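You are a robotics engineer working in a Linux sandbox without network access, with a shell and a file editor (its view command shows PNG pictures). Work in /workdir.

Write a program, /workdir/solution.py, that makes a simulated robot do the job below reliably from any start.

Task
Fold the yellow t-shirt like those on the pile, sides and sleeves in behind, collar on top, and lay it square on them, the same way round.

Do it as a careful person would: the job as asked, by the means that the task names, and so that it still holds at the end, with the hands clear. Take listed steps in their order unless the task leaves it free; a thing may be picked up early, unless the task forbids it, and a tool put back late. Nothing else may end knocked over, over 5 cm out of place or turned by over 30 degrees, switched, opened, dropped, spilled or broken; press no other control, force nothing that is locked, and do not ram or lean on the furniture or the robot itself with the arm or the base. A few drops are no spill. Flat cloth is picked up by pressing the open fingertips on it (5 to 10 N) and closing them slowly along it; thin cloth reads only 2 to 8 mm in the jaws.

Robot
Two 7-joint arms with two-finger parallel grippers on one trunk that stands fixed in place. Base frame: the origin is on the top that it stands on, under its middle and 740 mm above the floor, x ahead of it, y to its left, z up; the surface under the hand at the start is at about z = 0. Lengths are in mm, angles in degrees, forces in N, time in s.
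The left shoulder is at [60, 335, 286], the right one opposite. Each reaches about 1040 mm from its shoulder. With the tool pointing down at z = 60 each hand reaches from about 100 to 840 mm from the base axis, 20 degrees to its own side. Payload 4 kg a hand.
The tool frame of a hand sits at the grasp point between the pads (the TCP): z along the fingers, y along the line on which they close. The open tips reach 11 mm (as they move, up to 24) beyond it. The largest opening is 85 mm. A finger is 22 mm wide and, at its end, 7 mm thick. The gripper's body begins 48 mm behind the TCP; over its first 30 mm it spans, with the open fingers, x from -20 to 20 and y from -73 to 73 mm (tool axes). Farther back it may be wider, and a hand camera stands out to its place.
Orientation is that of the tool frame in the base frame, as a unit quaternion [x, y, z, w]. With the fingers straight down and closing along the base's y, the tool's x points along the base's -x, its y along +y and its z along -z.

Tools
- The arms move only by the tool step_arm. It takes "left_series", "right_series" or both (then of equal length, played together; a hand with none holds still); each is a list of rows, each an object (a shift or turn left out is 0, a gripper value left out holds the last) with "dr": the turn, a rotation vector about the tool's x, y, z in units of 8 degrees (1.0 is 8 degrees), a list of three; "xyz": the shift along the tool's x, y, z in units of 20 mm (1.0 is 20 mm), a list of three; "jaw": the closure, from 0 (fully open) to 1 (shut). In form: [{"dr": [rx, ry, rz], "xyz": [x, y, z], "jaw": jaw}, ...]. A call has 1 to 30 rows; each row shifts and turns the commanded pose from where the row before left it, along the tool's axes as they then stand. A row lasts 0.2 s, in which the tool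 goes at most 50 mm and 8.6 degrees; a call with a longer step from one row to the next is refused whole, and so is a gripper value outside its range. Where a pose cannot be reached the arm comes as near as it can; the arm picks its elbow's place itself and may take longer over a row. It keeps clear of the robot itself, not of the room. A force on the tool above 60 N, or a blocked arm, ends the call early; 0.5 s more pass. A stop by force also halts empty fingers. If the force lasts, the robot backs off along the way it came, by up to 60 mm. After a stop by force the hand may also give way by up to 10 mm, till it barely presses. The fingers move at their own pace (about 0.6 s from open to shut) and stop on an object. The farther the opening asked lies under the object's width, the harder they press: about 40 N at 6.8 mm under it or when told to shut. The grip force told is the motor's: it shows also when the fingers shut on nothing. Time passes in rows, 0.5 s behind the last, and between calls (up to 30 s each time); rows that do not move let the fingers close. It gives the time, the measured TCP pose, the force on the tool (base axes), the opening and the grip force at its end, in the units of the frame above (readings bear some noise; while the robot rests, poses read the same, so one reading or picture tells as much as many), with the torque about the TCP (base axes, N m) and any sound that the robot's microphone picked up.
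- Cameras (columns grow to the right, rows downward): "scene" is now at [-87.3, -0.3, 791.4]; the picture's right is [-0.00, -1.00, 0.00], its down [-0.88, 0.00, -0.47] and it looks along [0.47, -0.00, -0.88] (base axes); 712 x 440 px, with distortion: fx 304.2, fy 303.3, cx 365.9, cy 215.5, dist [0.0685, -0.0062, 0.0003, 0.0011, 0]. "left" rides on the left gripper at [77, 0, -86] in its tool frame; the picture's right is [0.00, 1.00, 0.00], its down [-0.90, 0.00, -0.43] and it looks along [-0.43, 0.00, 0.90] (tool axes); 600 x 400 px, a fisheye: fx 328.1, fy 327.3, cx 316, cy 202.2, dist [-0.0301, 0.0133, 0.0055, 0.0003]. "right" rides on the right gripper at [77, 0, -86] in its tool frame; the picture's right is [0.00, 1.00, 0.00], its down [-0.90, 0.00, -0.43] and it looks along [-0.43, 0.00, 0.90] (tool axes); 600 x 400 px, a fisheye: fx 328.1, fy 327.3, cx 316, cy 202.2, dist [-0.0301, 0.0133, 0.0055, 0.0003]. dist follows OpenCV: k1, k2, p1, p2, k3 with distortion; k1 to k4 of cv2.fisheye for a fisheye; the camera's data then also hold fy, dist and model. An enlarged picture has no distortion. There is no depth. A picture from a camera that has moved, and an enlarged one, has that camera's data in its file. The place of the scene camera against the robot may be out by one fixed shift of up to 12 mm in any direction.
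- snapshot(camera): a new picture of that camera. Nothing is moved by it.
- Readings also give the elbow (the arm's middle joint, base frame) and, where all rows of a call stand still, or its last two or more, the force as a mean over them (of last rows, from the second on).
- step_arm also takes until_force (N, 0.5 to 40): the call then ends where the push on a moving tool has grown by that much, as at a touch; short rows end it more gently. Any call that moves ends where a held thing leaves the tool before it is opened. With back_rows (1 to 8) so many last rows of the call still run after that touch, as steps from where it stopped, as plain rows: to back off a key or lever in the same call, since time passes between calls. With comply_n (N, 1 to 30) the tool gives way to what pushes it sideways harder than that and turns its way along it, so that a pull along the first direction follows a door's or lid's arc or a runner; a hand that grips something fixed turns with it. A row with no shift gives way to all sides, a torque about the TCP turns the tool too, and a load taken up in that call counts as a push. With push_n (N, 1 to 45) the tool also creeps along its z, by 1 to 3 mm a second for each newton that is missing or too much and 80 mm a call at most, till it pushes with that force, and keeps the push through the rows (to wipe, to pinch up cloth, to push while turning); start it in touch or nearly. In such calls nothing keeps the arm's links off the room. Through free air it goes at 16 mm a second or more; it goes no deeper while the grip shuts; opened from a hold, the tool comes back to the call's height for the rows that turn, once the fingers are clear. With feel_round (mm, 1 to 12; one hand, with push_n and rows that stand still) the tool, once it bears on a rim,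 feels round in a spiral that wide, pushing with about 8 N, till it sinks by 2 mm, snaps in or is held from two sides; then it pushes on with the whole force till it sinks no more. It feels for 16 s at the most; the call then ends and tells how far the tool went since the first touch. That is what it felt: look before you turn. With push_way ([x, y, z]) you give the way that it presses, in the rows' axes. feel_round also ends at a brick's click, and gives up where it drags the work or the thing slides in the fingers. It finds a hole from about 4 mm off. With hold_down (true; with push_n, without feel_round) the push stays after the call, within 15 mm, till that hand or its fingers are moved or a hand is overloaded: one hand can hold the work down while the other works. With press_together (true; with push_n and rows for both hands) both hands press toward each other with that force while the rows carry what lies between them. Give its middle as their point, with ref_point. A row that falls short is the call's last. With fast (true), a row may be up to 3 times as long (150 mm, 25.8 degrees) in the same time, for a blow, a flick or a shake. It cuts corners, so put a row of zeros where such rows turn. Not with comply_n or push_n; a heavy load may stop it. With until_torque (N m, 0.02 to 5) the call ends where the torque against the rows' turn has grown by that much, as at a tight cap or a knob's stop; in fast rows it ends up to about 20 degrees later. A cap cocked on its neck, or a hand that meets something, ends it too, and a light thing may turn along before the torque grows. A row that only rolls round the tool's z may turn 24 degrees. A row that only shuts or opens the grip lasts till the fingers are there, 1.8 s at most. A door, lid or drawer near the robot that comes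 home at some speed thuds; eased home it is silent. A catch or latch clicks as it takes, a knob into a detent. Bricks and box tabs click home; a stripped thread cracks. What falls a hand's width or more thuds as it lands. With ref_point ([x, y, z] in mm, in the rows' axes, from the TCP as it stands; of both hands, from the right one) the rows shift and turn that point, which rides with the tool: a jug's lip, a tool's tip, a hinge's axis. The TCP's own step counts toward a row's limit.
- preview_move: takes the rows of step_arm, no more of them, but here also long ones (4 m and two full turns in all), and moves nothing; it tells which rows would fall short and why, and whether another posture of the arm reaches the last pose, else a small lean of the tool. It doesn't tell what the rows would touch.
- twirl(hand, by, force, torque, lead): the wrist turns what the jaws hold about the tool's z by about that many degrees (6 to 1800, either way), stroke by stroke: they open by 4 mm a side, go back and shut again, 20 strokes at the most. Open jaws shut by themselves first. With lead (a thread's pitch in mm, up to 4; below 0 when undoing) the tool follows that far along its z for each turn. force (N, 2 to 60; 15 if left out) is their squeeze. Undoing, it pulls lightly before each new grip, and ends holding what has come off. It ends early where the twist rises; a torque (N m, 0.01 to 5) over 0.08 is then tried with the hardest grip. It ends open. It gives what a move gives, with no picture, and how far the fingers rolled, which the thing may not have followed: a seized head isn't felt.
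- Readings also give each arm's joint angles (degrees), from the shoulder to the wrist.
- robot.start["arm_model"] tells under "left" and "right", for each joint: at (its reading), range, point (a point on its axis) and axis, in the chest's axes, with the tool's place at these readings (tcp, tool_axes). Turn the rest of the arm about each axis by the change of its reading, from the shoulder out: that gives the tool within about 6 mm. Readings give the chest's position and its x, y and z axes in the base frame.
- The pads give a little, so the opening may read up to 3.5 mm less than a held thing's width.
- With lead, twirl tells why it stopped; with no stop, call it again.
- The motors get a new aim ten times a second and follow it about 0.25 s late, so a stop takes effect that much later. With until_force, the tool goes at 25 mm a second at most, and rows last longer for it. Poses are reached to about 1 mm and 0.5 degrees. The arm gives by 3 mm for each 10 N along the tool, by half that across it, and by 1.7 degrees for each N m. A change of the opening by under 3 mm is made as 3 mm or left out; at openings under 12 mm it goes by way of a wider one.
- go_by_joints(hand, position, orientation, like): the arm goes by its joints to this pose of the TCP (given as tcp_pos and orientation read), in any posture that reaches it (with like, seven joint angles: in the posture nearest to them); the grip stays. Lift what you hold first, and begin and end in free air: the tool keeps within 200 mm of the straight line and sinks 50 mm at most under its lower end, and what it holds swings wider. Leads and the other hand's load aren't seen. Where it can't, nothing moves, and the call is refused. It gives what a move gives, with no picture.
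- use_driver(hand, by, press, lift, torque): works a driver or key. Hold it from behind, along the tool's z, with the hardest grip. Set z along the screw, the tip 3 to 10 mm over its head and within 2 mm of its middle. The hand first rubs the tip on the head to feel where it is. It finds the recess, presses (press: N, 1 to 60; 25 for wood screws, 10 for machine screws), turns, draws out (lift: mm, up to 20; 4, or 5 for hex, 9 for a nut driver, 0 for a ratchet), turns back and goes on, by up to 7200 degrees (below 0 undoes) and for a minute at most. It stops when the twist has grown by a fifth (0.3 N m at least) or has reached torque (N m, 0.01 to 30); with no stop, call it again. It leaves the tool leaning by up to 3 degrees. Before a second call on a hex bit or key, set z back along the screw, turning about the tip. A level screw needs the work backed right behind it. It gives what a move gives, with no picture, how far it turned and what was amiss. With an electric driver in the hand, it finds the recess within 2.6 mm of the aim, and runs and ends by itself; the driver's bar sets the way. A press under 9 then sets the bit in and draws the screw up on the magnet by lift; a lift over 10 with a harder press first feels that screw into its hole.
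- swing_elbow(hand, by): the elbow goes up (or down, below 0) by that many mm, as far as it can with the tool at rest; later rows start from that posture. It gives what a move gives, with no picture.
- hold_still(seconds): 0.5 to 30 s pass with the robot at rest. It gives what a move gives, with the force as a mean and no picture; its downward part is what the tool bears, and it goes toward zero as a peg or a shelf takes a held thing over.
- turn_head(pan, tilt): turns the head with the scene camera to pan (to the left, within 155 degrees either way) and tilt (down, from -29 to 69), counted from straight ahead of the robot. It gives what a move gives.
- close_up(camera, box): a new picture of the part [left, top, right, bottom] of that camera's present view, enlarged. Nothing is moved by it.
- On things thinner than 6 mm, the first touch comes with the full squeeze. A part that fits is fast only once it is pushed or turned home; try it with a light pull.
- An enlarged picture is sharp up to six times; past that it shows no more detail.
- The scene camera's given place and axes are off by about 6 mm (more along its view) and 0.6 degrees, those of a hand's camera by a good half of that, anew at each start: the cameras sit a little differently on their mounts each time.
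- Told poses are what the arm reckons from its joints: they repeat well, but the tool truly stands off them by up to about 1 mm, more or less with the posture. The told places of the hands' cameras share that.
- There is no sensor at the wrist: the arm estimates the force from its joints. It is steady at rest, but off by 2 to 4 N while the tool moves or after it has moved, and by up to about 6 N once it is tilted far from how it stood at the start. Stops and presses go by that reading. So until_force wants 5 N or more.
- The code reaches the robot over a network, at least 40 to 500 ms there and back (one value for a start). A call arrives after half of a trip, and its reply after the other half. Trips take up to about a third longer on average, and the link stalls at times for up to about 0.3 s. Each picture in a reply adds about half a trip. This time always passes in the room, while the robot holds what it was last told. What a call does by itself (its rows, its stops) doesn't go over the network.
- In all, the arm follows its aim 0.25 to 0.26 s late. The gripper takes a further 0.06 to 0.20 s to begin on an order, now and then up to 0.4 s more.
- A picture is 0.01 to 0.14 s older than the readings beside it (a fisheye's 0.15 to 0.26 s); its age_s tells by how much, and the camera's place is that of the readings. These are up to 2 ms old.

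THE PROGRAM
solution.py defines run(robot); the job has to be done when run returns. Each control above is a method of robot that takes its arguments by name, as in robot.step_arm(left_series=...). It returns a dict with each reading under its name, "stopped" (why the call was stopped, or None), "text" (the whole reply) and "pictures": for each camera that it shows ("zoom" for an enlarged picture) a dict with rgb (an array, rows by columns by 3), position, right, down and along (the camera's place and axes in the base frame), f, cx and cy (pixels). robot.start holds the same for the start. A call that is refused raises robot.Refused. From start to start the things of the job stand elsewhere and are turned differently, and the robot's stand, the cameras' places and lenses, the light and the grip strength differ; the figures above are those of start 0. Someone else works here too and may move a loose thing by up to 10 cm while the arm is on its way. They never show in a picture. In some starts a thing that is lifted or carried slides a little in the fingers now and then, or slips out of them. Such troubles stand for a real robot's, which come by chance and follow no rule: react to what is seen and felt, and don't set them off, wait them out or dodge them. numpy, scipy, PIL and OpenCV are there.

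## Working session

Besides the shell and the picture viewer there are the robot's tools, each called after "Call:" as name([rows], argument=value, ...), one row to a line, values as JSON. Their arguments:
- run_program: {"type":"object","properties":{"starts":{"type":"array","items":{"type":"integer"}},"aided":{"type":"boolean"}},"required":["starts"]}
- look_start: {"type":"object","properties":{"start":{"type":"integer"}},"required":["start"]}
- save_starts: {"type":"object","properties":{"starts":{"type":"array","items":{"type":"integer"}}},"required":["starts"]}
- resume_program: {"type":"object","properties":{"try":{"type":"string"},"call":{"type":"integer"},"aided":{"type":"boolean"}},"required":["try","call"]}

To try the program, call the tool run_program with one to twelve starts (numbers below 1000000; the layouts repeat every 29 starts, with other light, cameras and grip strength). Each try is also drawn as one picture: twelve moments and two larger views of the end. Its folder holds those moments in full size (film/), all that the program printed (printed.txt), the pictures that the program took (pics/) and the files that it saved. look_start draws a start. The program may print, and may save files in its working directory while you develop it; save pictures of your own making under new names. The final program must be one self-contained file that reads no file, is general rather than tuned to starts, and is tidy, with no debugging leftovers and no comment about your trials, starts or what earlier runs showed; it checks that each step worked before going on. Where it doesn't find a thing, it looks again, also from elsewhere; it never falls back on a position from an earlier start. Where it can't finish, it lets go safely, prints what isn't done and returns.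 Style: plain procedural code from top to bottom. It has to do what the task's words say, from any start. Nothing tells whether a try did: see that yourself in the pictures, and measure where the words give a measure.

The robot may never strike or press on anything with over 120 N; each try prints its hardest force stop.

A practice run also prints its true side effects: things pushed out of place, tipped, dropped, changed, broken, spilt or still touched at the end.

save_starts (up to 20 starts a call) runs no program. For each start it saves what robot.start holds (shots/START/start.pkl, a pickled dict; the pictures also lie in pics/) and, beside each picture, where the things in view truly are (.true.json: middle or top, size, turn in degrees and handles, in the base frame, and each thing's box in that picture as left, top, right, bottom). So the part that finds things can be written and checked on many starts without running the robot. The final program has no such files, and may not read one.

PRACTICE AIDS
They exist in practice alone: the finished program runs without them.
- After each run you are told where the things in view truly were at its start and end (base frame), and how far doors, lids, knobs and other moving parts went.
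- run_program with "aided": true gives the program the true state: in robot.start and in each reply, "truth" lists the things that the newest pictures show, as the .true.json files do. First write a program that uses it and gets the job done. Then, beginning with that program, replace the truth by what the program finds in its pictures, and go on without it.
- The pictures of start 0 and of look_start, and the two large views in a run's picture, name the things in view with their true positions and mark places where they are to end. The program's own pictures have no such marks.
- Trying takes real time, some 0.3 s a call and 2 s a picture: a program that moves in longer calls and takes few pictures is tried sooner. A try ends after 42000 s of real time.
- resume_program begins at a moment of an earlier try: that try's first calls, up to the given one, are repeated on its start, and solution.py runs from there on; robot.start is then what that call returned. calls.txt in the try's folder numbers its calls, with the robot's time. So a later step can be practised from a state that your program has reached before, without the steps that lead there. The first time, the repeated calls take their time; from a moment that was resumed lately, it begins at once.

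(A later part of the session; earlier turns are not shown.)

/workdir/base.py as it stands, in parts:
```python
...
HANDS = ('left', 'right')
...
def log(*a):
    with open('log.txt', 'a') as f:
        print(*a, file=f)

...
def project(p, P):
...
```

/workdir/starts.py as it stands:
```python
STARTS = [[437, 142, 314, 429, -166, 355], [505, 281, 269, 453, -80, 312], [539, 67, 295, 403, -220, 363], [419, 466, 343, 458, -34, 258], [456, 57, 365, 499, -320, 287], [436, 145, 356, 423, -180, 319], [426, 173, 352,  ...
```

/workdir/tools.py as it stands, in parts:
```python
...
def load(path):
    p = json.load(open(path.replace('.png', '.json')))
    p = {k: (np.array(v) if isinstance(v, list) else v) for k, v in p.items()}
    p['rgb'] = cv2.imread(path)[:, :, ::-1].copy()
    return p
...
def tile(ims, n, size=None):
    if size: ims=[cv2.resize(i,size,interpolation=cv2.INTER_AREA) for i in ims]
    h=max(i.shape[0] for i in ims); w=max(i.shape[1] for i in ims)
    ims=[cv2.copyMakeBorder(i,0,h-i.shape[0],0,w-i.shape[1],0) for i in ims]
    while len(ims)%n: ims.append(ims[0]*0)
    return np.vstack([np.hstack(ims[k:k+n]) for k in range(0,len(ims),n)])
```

View /workdir/v/b.jpg

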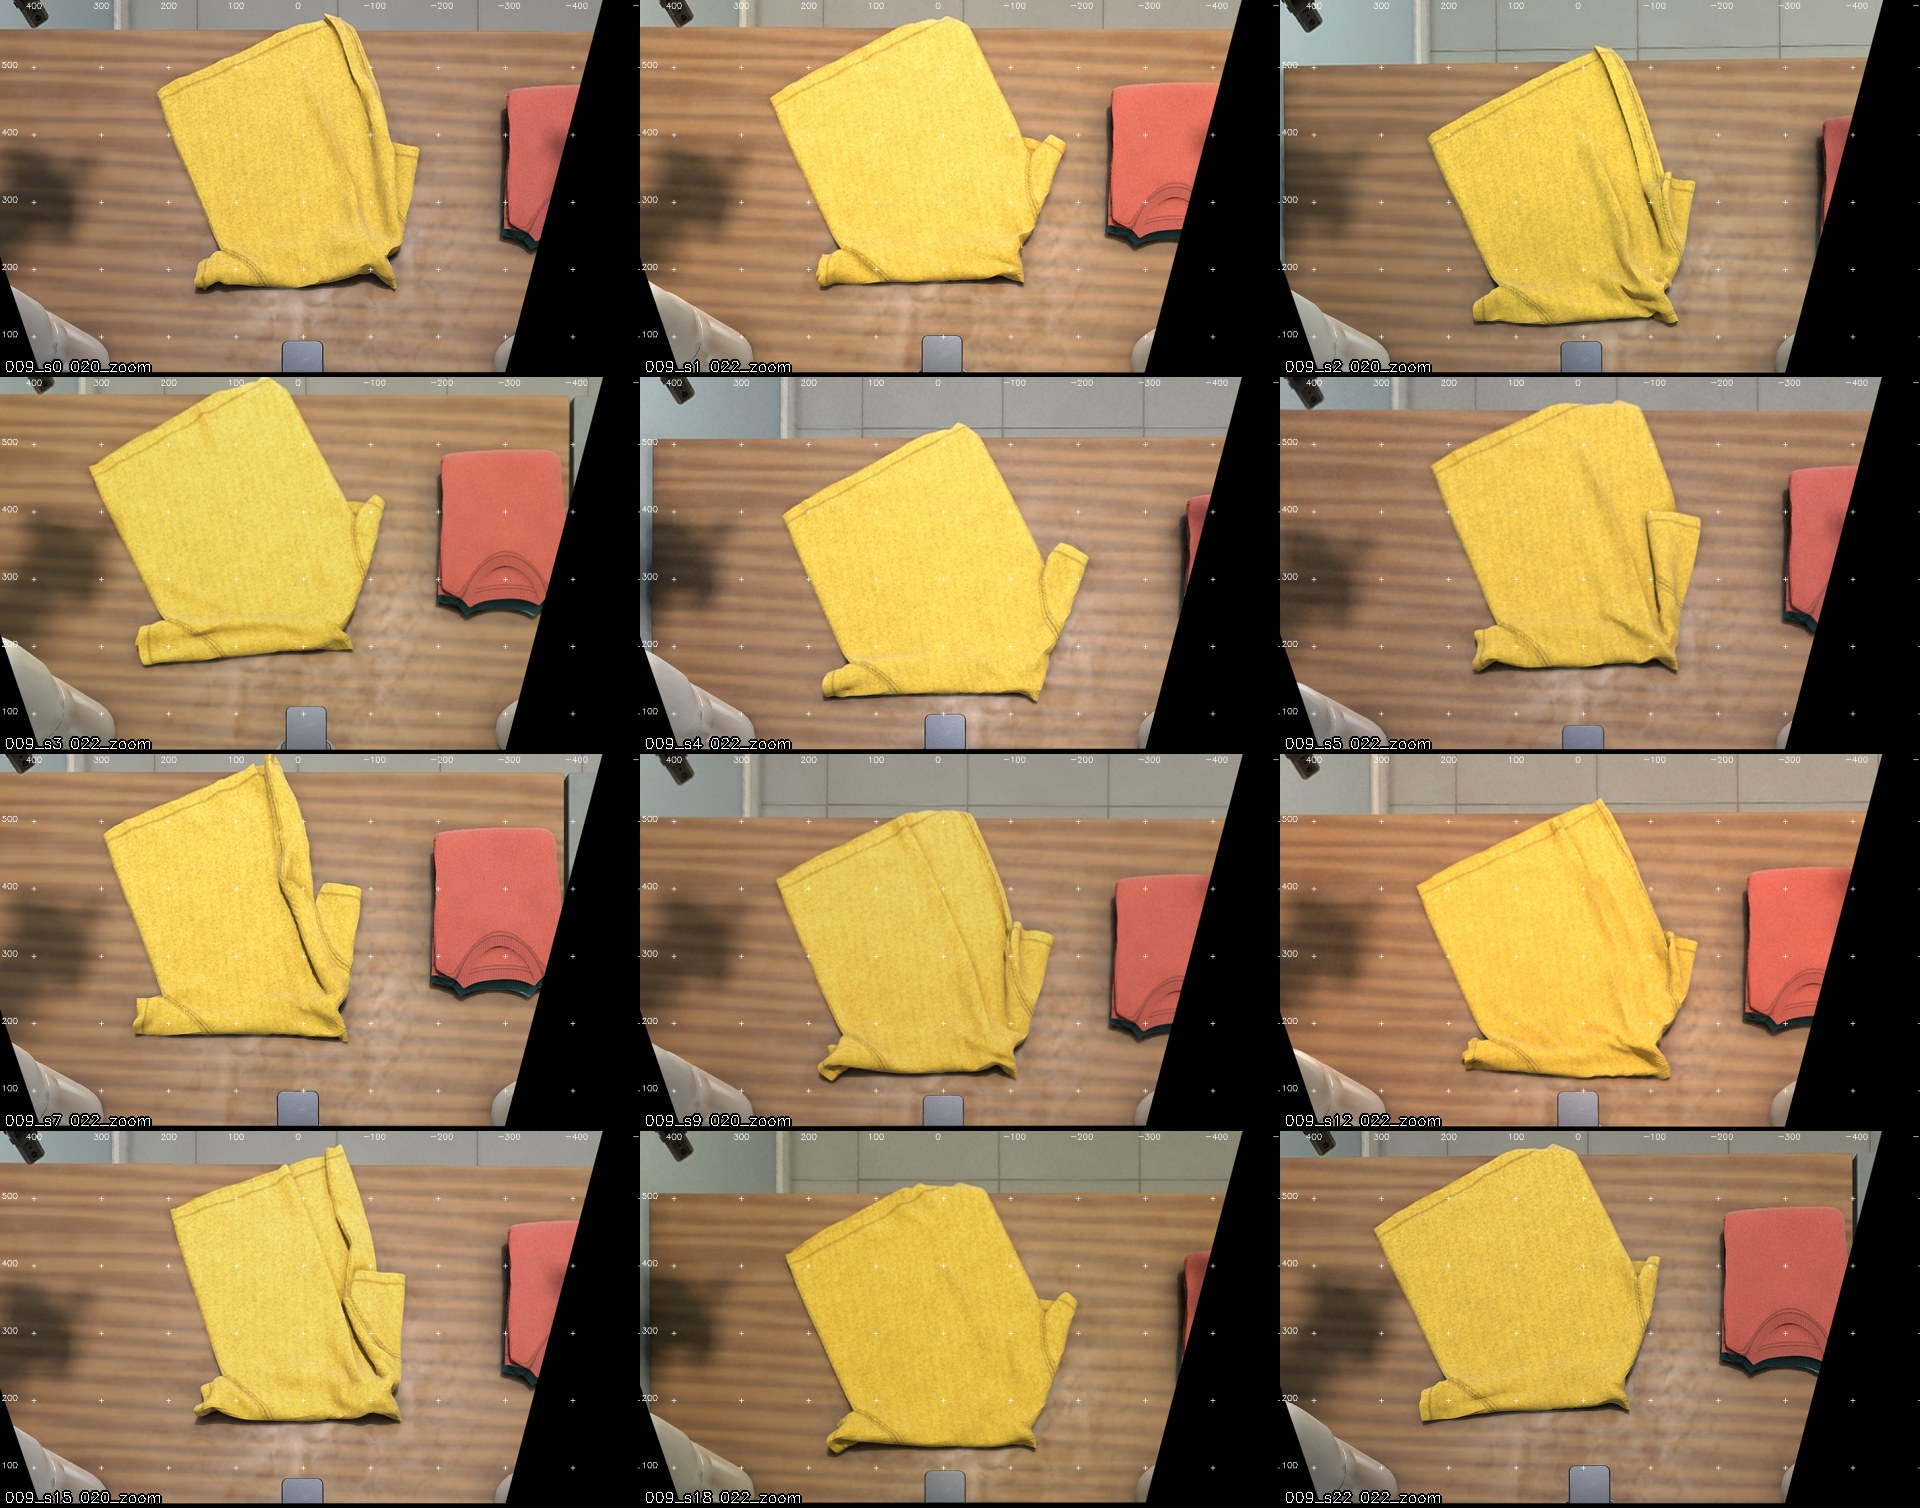

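View /workdir/v/a.jpg

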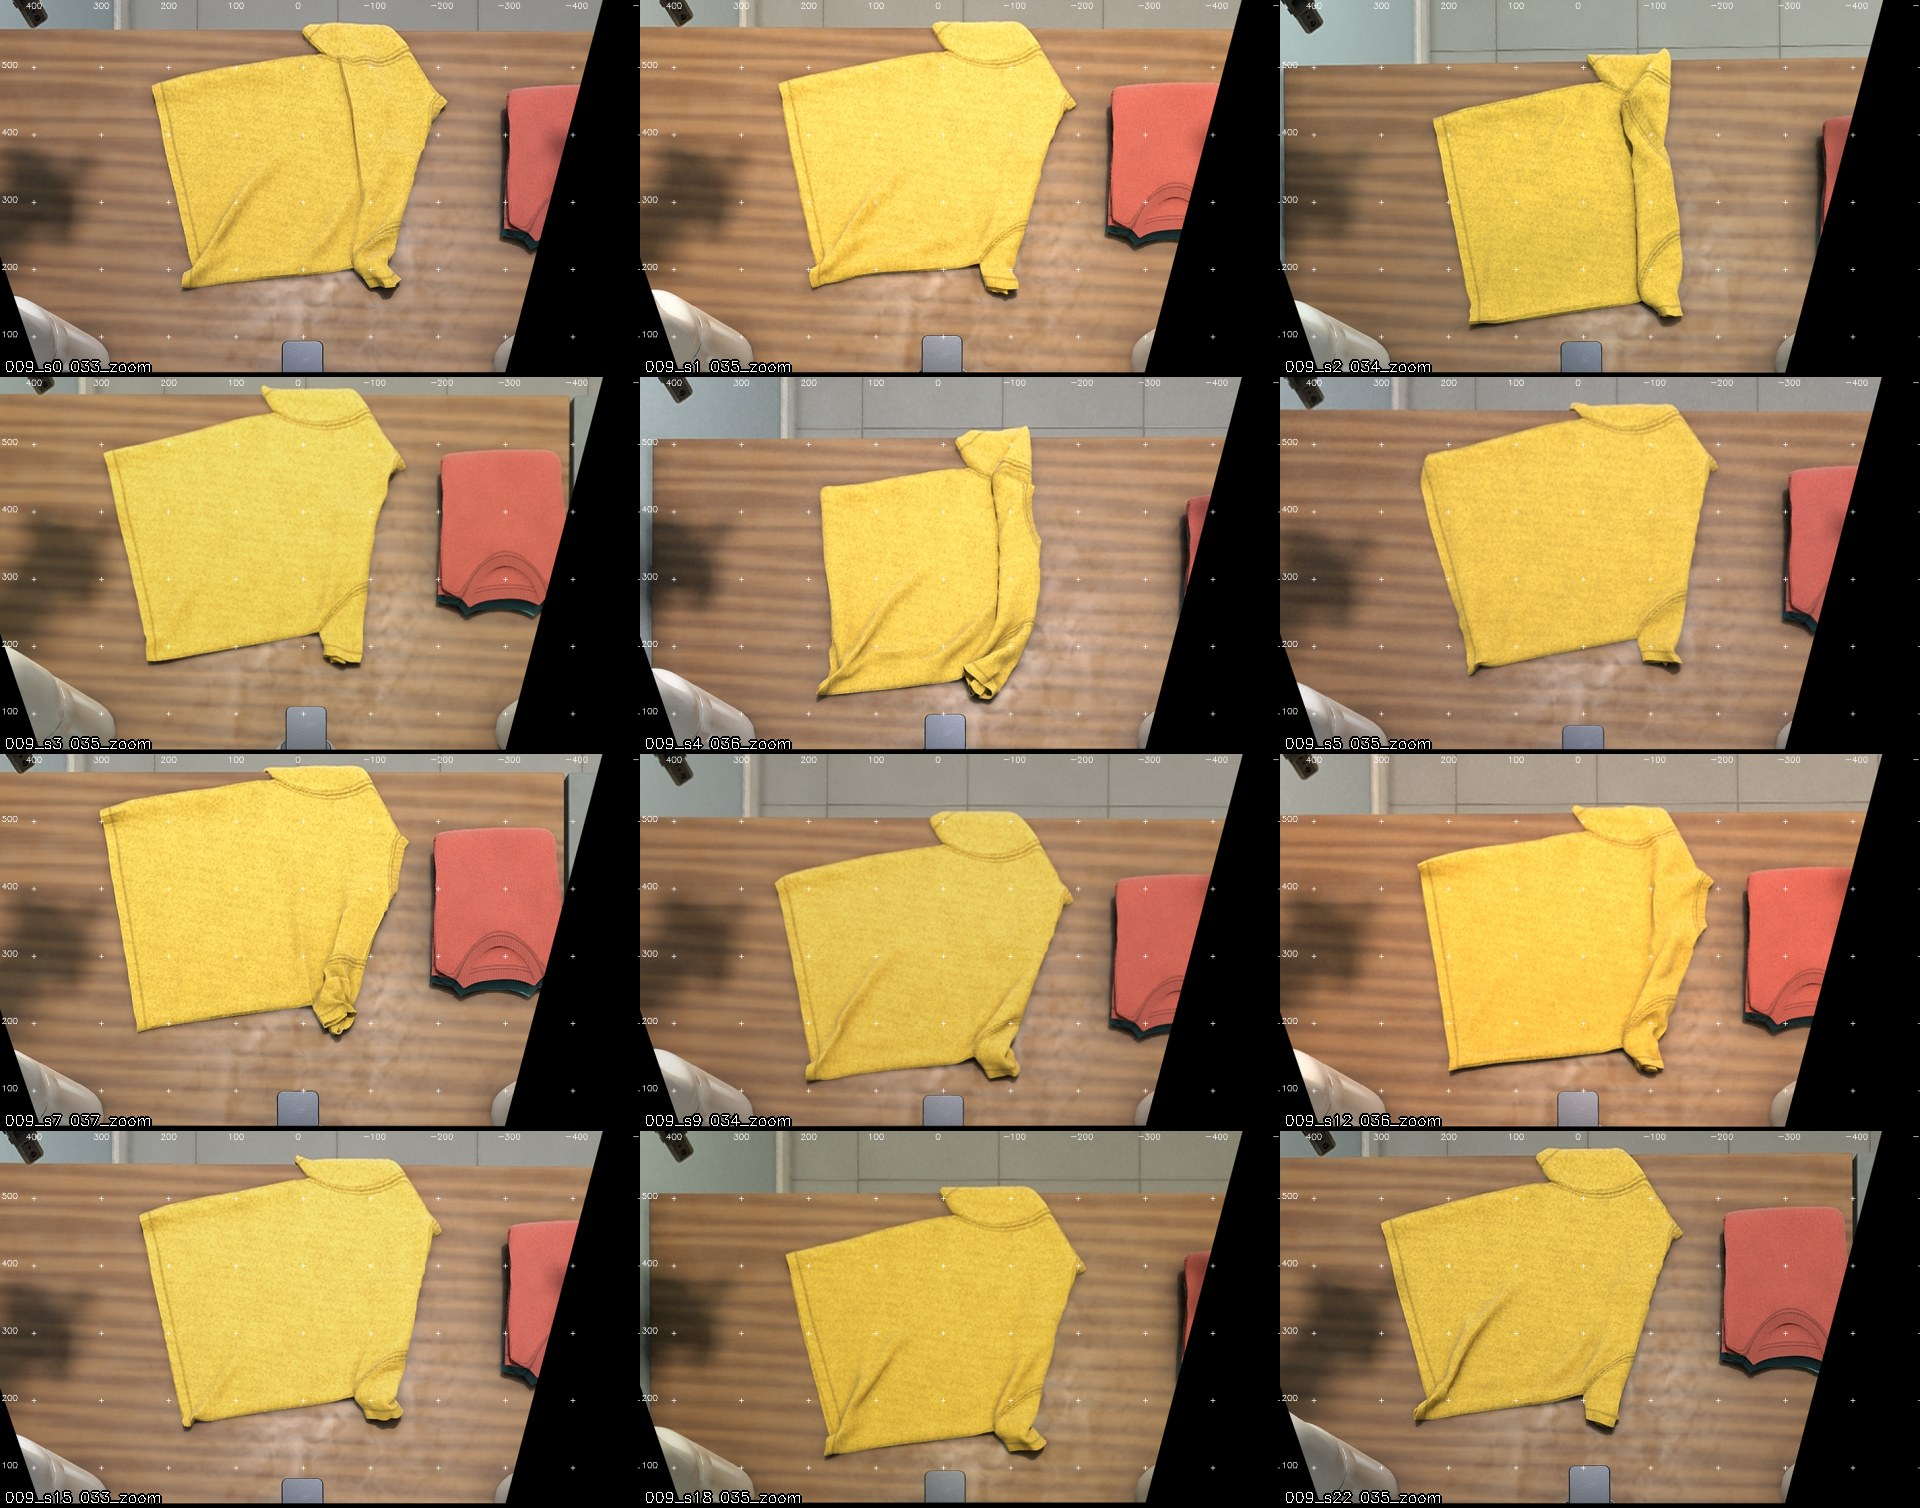

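```bash
cd /workdir; cat > vis.py <<'E'

# One half of the flat shirt's outline: (across from the middle, along from the hem).
HEM, ARMPIT, CUFF, SLEEVE, SHOULDER, COLLAR = np.array([[157, 0], [160, 246], [200, 235], [254, 320], [144, 389], [54, 437.0]])
HALF = np.array([HEM, ARMPIT, CUFF, SLEEVE, SHOULDER, [69, 423], COLLAR, [25, 427]])
SHAPE = np.vstack([HALF, HALF[::-1] * [-1, 1]])

def patch(p, centre, half, z=4.0):
    X, Y = np.meshgrid(centre[0] + half - np.arange(2. * half), centre[1] + half - np.arange(2. * half), indexing='ij')
    uv = project(p, np.stack([X, Y, X * 0 + z], -1)).astype(np.float32)
    return cv2.remap(p['rgb'], uv[..., 0], uv[..., 1], cv2.INTER_LINEAR)

def is_yellow(rgb):
    hue, sat, val = cv2.cvtColor(cv2.GaussianBlur(rgb, (0, 0), 1.0), cv2.COLOR_RGB2HSV).astype(int).transpose(2, 0, 1)
    return (hue >= 20) & (hue <= 36) & (sat > np.where((val > 225) & (hue > 22), 80, 140)) & (val > 40)

def register(p, scene, spot, z=4.0, reach=30, colour=is_yellow):
    """By how much the hand's camera sees the cloth round this spot shifted against the scene camera, and how well the two agree."""
    near = patch(p, spot, 90, z)
    g = np.arange(-90, 90)
    weight = np.exp(-(g[:, None] ** 2 + g ** 2) / (2 * 40.0 ** 2))
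    weight *= cv2.erode((cv2.GaussianBlur(near, (0, 0), 1.5).max(2) > 60).astype(np.uint8), np.ones((7, 7), np.uint8))
    seen = ((2.0 * colour(near) - 1) * weight / weight.sum()).astype(np.float32)
    score = cv2.matchTemplate((2.0 * colour(patch(scene, spot, 90 + reach, z)) - 1).astype(np.float32), seen, cv2.TM_CCORR)
    g = np.arange(-reach, reach + 1)
    i, j = np.unravel_index(np.argmax(score - 2e-5 * (g[:, None] ** 2 + g ** 2)), score.shape)
    return np.array([g[i], g[j]], float), score[i, j]
E
cat > t1.py <<'E'
from tools import *
import re
exec(open('base.py').read()); exec(open('vis.py').read())
from tools import project as _p
ims=[]
for n in (0,1,2,3,4,5,7,9,12,15,18,22):
    d=f'runs/009_start{n}'
    zs=sorted(glob.glob(d+'/pics/*_zoom.png')); 
    L=open(d+'/log.txt').read().split('[pressed]')
    out=f'{n:3d}'
    for k in (0,1):
        sc=load(zs[k])
        for i,h in enumerate(HANDS):
            a=np.array(eval(re.search(r'\[.*?\]',L[1+k].split('\n')[1+i]).group()))
            p=load(sorted(glob.glob(d+f'/pics/*_{h}.png'))[1+k])
            off,sc_=register(p,sc,a[:2])
            out+=f' | {h[0]} {a[:2]} {off.astype(int)} {sc_:.2f}'
            if k==1 and i==0:
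                m=is_yellow(patch(sc,a[:2]-off,90)).astype(np.uint8); im=patch(p,a[:2],90)[:,:,::-1].copy()
                cv2.drawContours(im,cv2.findContours(m,0,1)[0],-1,(255,0,0),1); cv2.circle(im,(90,90),3,(0,0,255),1); ims.append(im)
            if k==0 and i==0 or k==1 and i==1:
                m=is_yellow(patch(sc,a[:2]-off,90)).astype(np.uint8); im=patch(p,a[:2],90)[:,:,::-1].copy()
                cv2.drawContours(im,cv2.findContours(m,0,1)[0],-1,(255,0,0),1); cv2.circle(im,(90,90),3,(0,0,255),1); ims.append(im)
    print(out)
cv2.imwrite('v/a.jpg',tile(ims,9),[1,90])
E
python t1.py
```

```text
  0 | l [249  75] [-1 -3] 0.85 | r [ 340 -140] [-11   3] 0.88 | l [457 200] [ -2 -10] 0.99 | r [186 146] [ 1 -2] 0.95
  1 | l [117  84] [-16  -2] 0.83 | r [286 -78] [-10  -1] 0.95 | l [451 240] [-8  1] 0.98 | r [190 172] [-5  0] 0.95
  2 | l [108   1] [-20   5] 0.81 | r [ 274 -144] [-2 -4] 0.95 | l [391 215] [ 1 -5] 0.99 | r [135 149] [-2 -4] 0.94
  3 | l [235 252] [-21   7] 0.85 | r [305  24] [-20   1] 0.94 | l [462 302] [-18  -1] 0.98 | r [186 228] [-22   1] 0.95
  4 | l [112  -2] [-13   1] 0.70 | r [ 244 -196] [-9  5] 0.93 | l [390 222] [-4  2] 0.99 | r [138 164] [-2  2] 0.91
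  5 | l [183 103] [ 5 -3] 0.90 | r [ 221 -137] [9 2] 0.90 | l [464 209] [  4 -10] 0.99 | r [179 149] [ 0 -6] 0.94
  7 | l [230 238] [-20 -13] 0.90 | r [352  27] [-18 -13] 0.91 | l [475 280] [-16 -18] 0.98 | r [224 234] [-11 -10] 0.96
  9 | l [153 207] [-10   6] 0.85 | r [221 -19] [0 1] 0.94 | l [408 231] [-1  3] 0.99 | r [138 169] [-4  3] 0.94
 12 | l [109 125] [-18  -5] 0.79 | r [284 -23] [-10 -16] 0.81 | l [399 229] [ -5 -12] 0.99 | r [157 162] [-4 -6] 0.88
 15 | l [310  97] [-1 -2] 0.87 | r [ 330 -141] [ 5 -2] 0.90 | l [476 181] [ 3 -7] 0.98 | r [191 148] [-6 -3] 0.91
 18 | l [135 109] [-9  7] 0.89 | r [ 194 -126] [-5 -2] 0.96 | l [411 218] [-3  1] 0.98 | r [135 156] [-15   9] 0.90
 22 | l [233 199] [-14  13] 0.83 | r [273 -38] [-13   8] 0.96 | l [451 294] [-6  6] 0.99 | r [182 228] [-10   0] 0.94
```

View /workdir/v/a.jpg

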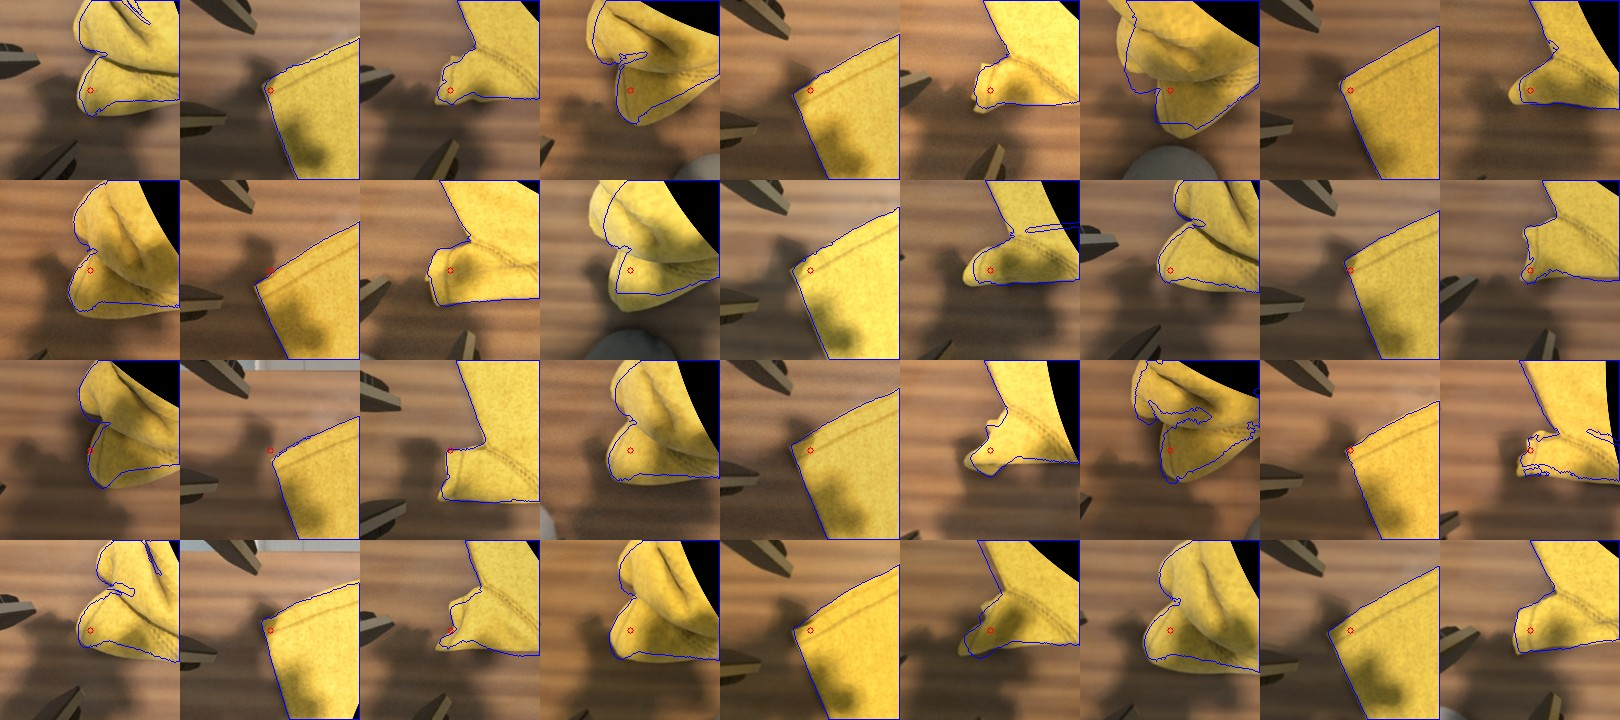

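```bash
cd /workdir; ls; wc -l base.py exp.py vis.py starts.py fake.py mont.py tools.py; cat base.py
```

```text
base.py
base_old.py
exp.py
exp_old.py
fake.py
mont.py
pics
runs
shots
solution.py
start0
starts.py
t1.py
tools.py
v
vis.py
  303 base.py
   85 exp.py
   26 vis.py
    1 starts.py
   39 fake.py
   18 mont.py
   38 tools.py
  510 total
import time
import numpy as np
import cv2
from scipy.spatial.transform import Rotation as Rot

S = {}
DOWN = Rot.from_quat([0, 1, 0, 0])
SIDE = {'left': 1, 'right': -1}
HANDS = ('left', 'right')
UPPER, FORE, HAND = 421.0, 314.0, 310.0
UP = np.array([0, 0, 1, 0, 0, 0.0])
# Balls (x, y, z, radius) in the tool's axes that enclose fingers, knuckles, palm, camera and wrist.
HAND_BALLS = np.array([[0, 18, 0, 22], [0, -18, 0, 22], [0, 46, -62, 24], [0, -46, -62, 24], [0, 0, -110, 45],
                       [68, 0, -90, 28], [0, 0, -170, 46], [0, 0, -240, 48], [0, 0, -HAND, 54.0]])
RADII = np.r_[HAND_BALLS[:, 3], [50] * 4]
POSTS = np.array([[0, 0, 55], [60, 335, 60], [60, -335, 60.0]])

def log(*a):
    with open('log.txt', 'a') as f:
        print(*a, file=f)

def unit(v):
    v = np.asarray(v, float)
    return v / np.maximum(np.linalg.norm(v, axis=-1, keepdims=True), 1e-9)

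def norm(v):
    return np.linalg.norm(v, axis=-1)

def wrap(a):
    return (a + 180) % 360 - 180

def bearing(v):
    return np.degrees(np.arctan2(v[1], v[0]))

def heading(a):
    return np.stack([np.cos(np.radians(a)), np.sin(np.radians(a))], -1)

def other(hand):
    return HANDS[1 - HANDS.index(hand)]

def call(name, **kw):
    S['last'] = getattr(S['robot'], name)(**kw)
    return S['last']

def pose(hand):
    r = S['last']
    return np.array(r[hand + '_tcp_pos'], float), Rot.from_quat(r[hand + '_orientation'])

# an aim is [x, y, z, yaw, lean_x, lean_y]: yaw is the bearing of the camera's side, the lean swings the tips that way
def rotation(a):
    a = np.radians(a)
    zero = 0 * a[..., 0]
    return Rot.from_rotvec(np.stack([a[..., 5], -a[..., 4], zero], -1)) * Rot.from_rotvec(np.stack([zero, zero, a[..., 3] + np.pi], -1)) * DOWN

def arm(hand, aims):
    """Tool axis, wrist and elbow (held high), the last two counted from the shoulder."""
    t = np.radians(norm(aims[:, 4:]))[:, None]
    axis = np.hstack([unit(aims[:, 4:]) * np.sin(t), -np.cos(t)])
    wrist = aims[:, :3] - HAND * axis - [60, 335 * SIDE[hand], 286]
    d, e = norm(wrist)[:, None], unit(wrist)
    a = np.clip((UPPER ** 2 - FORE ** 2 + d ** 2) / (2 * d), -UPPER, UPPER)
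    return axis, wrist, e * a + unit([0, 0, 1.0] - e * e[:, 2:]) * np.sqrt(UPPER ** 2 - a ** 2)

def strain(hand, aims):
    axis, wrist, elbow = arm(hand, aims)
    bend = np.degrees(np.arccos(np.clip(np.sum((wrist - elbow) * axis, axis=1) / FORE, -1, 1)))
    d = norm(wrist)
    over = [266 - d, d - 690, 4 * (bend - 105), 110 - wrist[:, 0], (wrist[:, 1] - 5) * (hand == 'left')]
    return np.maximum(0, over).sum(0)

def balls(hand, aims):
    c = aims[:, None, :3] + HAND_BALLS[:, :3] @ rotation(aims).as_matrix().transpose(0, 2, 1)
    _, wrist, elbow = arm(hand, aims)
    return np.concatenate([c, c[:, -1:] + (elbow - wrist)[:, None] * np.linspace(.25, 1, 4)[:, None]], 1)

def room(a, b):
    """Free space between two sets of balls."""
    return (norm(a[..., :, None, :] - b[..., None, :, :]) - RADII[:, None] - RADII).min((-1, -2))

def post_room(c):
    return (norm(c[:, :9, None, :2] - POSTS[:, :2]) - RADII[:9, None] - POSTS[:, 2]).min((1, 2))

def aim(hand, p, yaw=None, lean=(0, 0)):
    """The aim at this point that leans as little more than asked as the arm's reach allows."""
    g = np.arange(-70, 71, 2.0)
    extra = np.stack(np.meshgrid(g, g), -1).reshape(-1, 2)
    aims = np.tile(np.array([*p, S[hand][3] if yaw is None else yaw, *lean], float), (len(extra), 1))
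    aims[:, 4:] += extra
    return aims[np.argmin(norm(extra) + 2 * strain(hand, aims))]

def line(goals, step=48.0, turn=8.2):
    cur = {h: S[h] for h in goals}
    out = {h: [] for h in goals}
    for k in range(len(next(iter(goals.values())))):
        d = {h: goals[h][k] - cur[h] for h in goals}
        n = max(1, int(np.ceil(max(max(norm(v[:3]) / step, norm(v[3:]) / turn) for v in d.values()))))
        for h in goals:
            out[h] += [cur[h] + d[h] * i / n for i in range(1, n + 1)]
            cur[h] = goals[h][k]
    return out

def path_room(aims):
    return room(*(balls(h, np.array(aims.get(h, [S[h]]))) for h in HANDS)).min()

def play(aims, jaws=None, **kw):
    """jaws: hand -> {row: opening}"""
    n = len(next(iter(aims.values())))
    if path_room(aims) < 10: log('  TIGHT', round(path_room(aims)))
    for h in aims:
        if strain(h, np.array(aims[h])).max() > 15: log('  STRAIN', h, strain(h, np.array(aims[h])).round())
    for i in range(0, n, 30):
        args = {}
        for h in aims:
            p, r = S[h][:3], rotation(S[h])
            rows = []
            for k, a in enumerate(aims[h][i:i + 30], i):
                s = rotation(a)
                rows.append({'xyz': (r.inv().apply(a[:3] - p) / 20).tolist(), 'dr': (np.degrees((r.inv() * s).as_rotvec()) / 8).tolist()})
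                if jaws and k in jaws.get(h, {}):
                    rows[-1]['jaw'] = float(np.clip(1 - jaws[h][k] / 85, 0, 1))
                p, r = a[:3], s
            args[h + '_series'] = rows
            S[h] = a.copy()
        r = call('step_arm', **args, **kw)
        for h in aims:
            err = norm(pose(h)[0] - S[h][:3]), np.degrees((pose(h)[1].inv() * rotation(S[h])).magnitude())
            if r['stopped'] or err[0] > 8 or err[1] > 4:
                log('  off', h, np.round(err, 1), r['stopped'], S[h].round())
                sync(h)
        if r['stopped']:
            break
    return r

def sync(h):
    p, r = pose(h)
    z = r.apply([0, 0, 1.0])
    lean = unit(z[:2]) * np.degrees(np.arccos(np.clip(-z[2], -1, 1)))
    yaw = bearing((Rot.from_rotvec(np.radians([lean[1], -lean[0], 0])).inv() * r).apply([1.0, 0, 0]))
    mid = -40 * SIDE[h]
    S[h] = np.array([*p, wrap(yaw - mid) + mid, *lean])

def move(step=48.0, turn=8.2, gap=None, **kw):
    goals = {h: kw.pop(h) for h in HANDS if h in kw}
    goals = {h: g if isinstance(g, list) else [g] for h, g in goals.items()}
    n = max(map(len, goals.values()))
    goals = {h: g + [g[-1]] * (n - len(g)) for h, g in goals.items()}
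    return play(line(goals, step, turn), None if gap is None else {h: {0: gap} for h in goals}, **kw)

def show(tag):
    r = S['last']
    log(f"[{tag}] t={r['t']} real={time.time()-S['t0']:.0f} stop={(r['stopped'] or '')[:60]}")
    for h in HANDS:
        log('    ', h, S[h].round().astype(int).tolist(), 'err', (pose(h)[0]-S[h][:3]).round(1).tolist(), 'F', r[h + '_wrist_force'], 'gap', r[h + '_finger_gap'], r[h + '_gripper_force'], 'elb', np.round(r[h + '_elbow']).astype(int).tolist(), 'J', np.round(r[h + '_joint angles']).astype(int).tolist())
    truth(r)

def truth(r):
    for th in r.get('truth', []) or []:
        if 'yellow' in th['name']:
            S['truth'] = th
            log('     T', {k: th.get(k) for k in ('own_corners', 'neck', 'lies_open', 'top_z')})
        if 'red' in th['name']:
            S['tpile'] = th

def begin(robot):
    S['robot'] = robot; S['t0'] = time.time(); S['last'] = robot.start
    if 'left_tcp_pos' not in robot.start: call('hold_still', seconds=0.5)
    for h in HANDS:
        sync(h)

def tip_reach(gap):
    s = -0.0924 + gap / 114.3
    return 24 - 57.15 * (1 - np.sqrt(1 - s * s))

def project(p, P):
    d = np.asarray(P, float) - p['position']
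    x, y, z = d @ p['right'], d @ p['down'], np.maximum(d @ p['along'], 1e-3)
    x, y = x / z, y / z
    k = p.get('dist')
    if p.get('model') == 'fisheye':
        r = np.maximum(np.hypot(x, y), 1e-9); t = np.arctan(r)
        s = t * (1 + k[0]*t**2 + k[1]*t**4 + k[2]*t**6 + k[3]*t**8) / r
        x, y = x*s, y*s
    elif k is not None:
        r2 = np.minimum(x*x + y*y, 4); s = 1 + k[0]*r2 + k[1]*r2**2 + k[4]*r2**3
        x, y = x*s + 2*k[2]*x*y + k[3]*(r2+2*x*x), y*s + k[2]*(r2+2*y*y) + 2*k[3]*x*y
    return np.stack([p['cx'] + p['f']*x, p['cy'] + p.get('fy', p['f'])*y], -1)

X1, Y1 = 700, 650
def top_view(p, z=5.0):
    X, Y = np.meshgrid(X1 - np.arange(750.), Y1 - np.arange(1300.), indexing='ij')
    uv = project(p, np.stack([X, Y, X*0+z], -1)).astype(np.float32)
    return cv2.remap(p['rgb'], uv[..., 0], uv[..., 1], cv2.INTER_LINEAR)

def yellow(rgb):
    hsv = cv2.cvtColor(cv2.GaussianBlur(rgb, (0, 0), 1.0), cv2.COLOR_RGB2HSV)
    hue, sat, val = (hsv[..., k].astype(int) for k in range(3))
    m = ((hue >= 20) & (hue <= 36) & (sat > np.where((val > 225) & (hue > 22), 80, 140)) & (val > 40)).astype(np.uint8)
    m = cv2.morphologyEx(m, cv2.MORPH_OPEN, np.ones((5, 5), np.uint8))
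    n, lab, st, _ = cv2.connectedComponentsWithStats(m)
    return (lab == 1 + np.argmax(st[1:, 4])).astype(np.uint8) if n > 1 else m

def points(m):
    r, c = np.nonzero(m)
    return np.stack([X1 - r, Y1 - c], 1).astype(float)

def outline(m):
    c = max(cv2.findContours(m, cv2.RETR_EXTERNAL, cv2.CHAIN_APPROX_NONE)[0], key=len)[:, 0]
    return np.stack([X1 - c[:, 1], Y1 - c[:, 0]], 1).astype(float)

def look():
    p = S['scene']
    uv = project(p, [[x, y, 0] for x in (60, 600) for y in (-300, 390)])
    box = [int(max(0, uv[:, 0].min())), int(max(0, uv[:, 1].min())), int(min(711, uv[:, 0].max())), int(min(439, uv[:, 1].max()))]
    r = S['robot'].close_up(camera='scene', box=box)
    truth(r)
    S['top'] = top_view(r['pictures']['zoom'])
    S['mask'] = yellow(S['top'])
    return points(S['mask'])

def corner(pts, t, inset=18):
    near = pts[norm(pts - t) < 45]
    u = unit(near.mean(0) - t)
    return t + u * inset, u

def tip(pts, d, inset=18):
    s = pts @ unit(d)
    return corner(pts, pts[s > s.max() - 3].mean(0), inset)

def plan_pinch(grips, slack=40):
    """grips: hand -> (xy, bearing across the jaws' line, later turn, lean wished along that bearing). Gives aims and their cost."""
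    options = {}
    for h, (xy, across, then, *wish) in grips.items():
        k, off, lean = (g.ravel() for g in np.meshgrid(np.arange(-3, 4), np.linspace(-slack, slack, 9), np.arange(-45, 46, 5.0)))
        yaw, mid = across + 180 * k + off, -40 * SIDE[h]
        aims = np.column_stack([np.tile([*xy, 25], (len(k), 1)), yaw, heading(across + off) * lean[:, None]])
        cost = abs(off) + 0.5 * abs(lean - (wish[0] if wish else 0)) + 0.025 * (lean - (wish[0] if wish else 0)) ** 2 + 2 * strain(h, aims) + 2 * strain(h, aims + 80 * UP) + 0.12 * abs(yaw - S[h][3])
        cost += 3 * np.maximum(0, np.maximum(abs(yaw - mid), abs(yaw + then - mid)) - 125)
        cost += 0.25 * np.maximum(0, SIDE[h] * (yaw + then)) + 4 * np.maximum(0, 10 - post_room(balls(h, aims)))
        best = np.argsort(cost)[:150]
        options[h] = aims[best], cost[best]
    (la, lc), (ra, rc) = (options.get(h, (S[h][None], np.zeros(1))) for h in HANDS)
    cost = lc[:, None] + rc + 4 * np.maximum(0, 22 - room(balls('left', la)[:, None], balls('right', ra)[None]))
    i, j = np.unravel_index(np.argmin(cost), cost.shape)
    return {h: a for h, a in zip(HANDS, (la[i], ra[j])) if h in grips}, cost[i, j]

def travel(goals, gap=None):
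    """Both hands together where they stay clear of each other, else one after the other."""
    if len(goals) == 2 and path_room(line({h: [g[0]] for h, g in goals.items()})) < 10:
        first = max(HANDS, key=lambda h: min(path_room(line({h: goals[h][:1]})), room(balls(h, goals[h][0][None]), balls(other(h), np.array(line({other(h): goals[other(h)][:1]})[other(h)]))).min()))
        move(**{first: goals[first][0]}, gap=gap)
    return move(**goals, gap=gap)

def pinch(plan, gap=55, layers=3.0, force=8.0, peek=False, lift=35):
    low = {}
    for h, a in plan.items():
        a = a.copy()
        t = np.radians(norm(a[4:]))
        a[:2] -= unit(a[4:]) * (20 * np.sin(t) - (6 if t > 0.05 else 0))
        a[2] = tip_reach(gap) * np.cos(t) + 11 * np.sin(t) + layers - 2.2
        low[h] = a
    if peek:
        travel({h: [a + 80 * UP] for h, a in low.items()}, gap)
        for h in low: S['robot'].snapshot(camera=h)
        move(**{h: [a + 20 * UP, a + 7 * UP, a] for h, a in low.items()})
    else:
        travel({h: [a + 80 * UP, a + 20 * UP, a + 7 * UP, a] for h, a in low.items()}, gap)
    show('pressed')
    aims, jaws = {}, {}
    gs = np.linspace(gap, 0, 5)[1:]
    for h, a in low.items():
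        dz = np.clip((S['last'][h + '_wrist_force'][2] - force) * 0.3, -1.5, 10)
        rise = [max(tip_reach(g) - tip_reach(gap), tip_reach(gs[0]) - tip_reach(gap) + 1.05 * i) + dz for i, g in enumerate(gs)]
        aims[h] = [a + z * UP for z in rise + [rise[-1] + 1.05, rise[-1] + 2.1, rise[-1] + 8, rise[-1] + lift]]
        jaws[h] = dict(enumerate(gs))
    play(aims, jaws)
    show('pinched')
    return all(S['last'][h + '_finger_gap'] > 1.0 for h in plan)

def park(h):
    return aim(h, [400, 290, 260] if h == 'left' else [400, -400, 260], 0)

def home():
    call('turn_head', pan=0, tilt=52)
    for h in HANDS:
        a = park(h)
        call('go_by_joints', hand=h, position=a[:3].tolist(), orientation=rotation(a).as_quat().tolist(), like=[5, 10, 0, 105, 0, 60, 0])
        S[h] = a
    r = S['robot'].snapshot(camera='scene'); truth(r)
    S['scene'] = r['pictures']['scene']

def release(hands, gap=50, drift=(0, 0), then=None):
    d = np.array([*drift, 0, 0, 0, 0.0])
    aims = {h: [S[h] + UP * z + d * k for z, k in ((1.1, 0), (2.2, 0), (3.3, .3), (15, .7), (50, 1), (95, 1))] for h in hands}
    if then:
        now = {h: S[h] for h in hands}
        S.update({h: aims[h][-1] for h in hands})
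        rest = line({h: [then[h]] for h in hands})
        S.update(now)
        aims = {h: aims[h] + rest[h] for h in hands}
    play(aims, {h: {0: gap} for h in hands})

def clear(h):
    return aim(h, park(h)[:3], np.clip(S[h][3], -60, 60))
```

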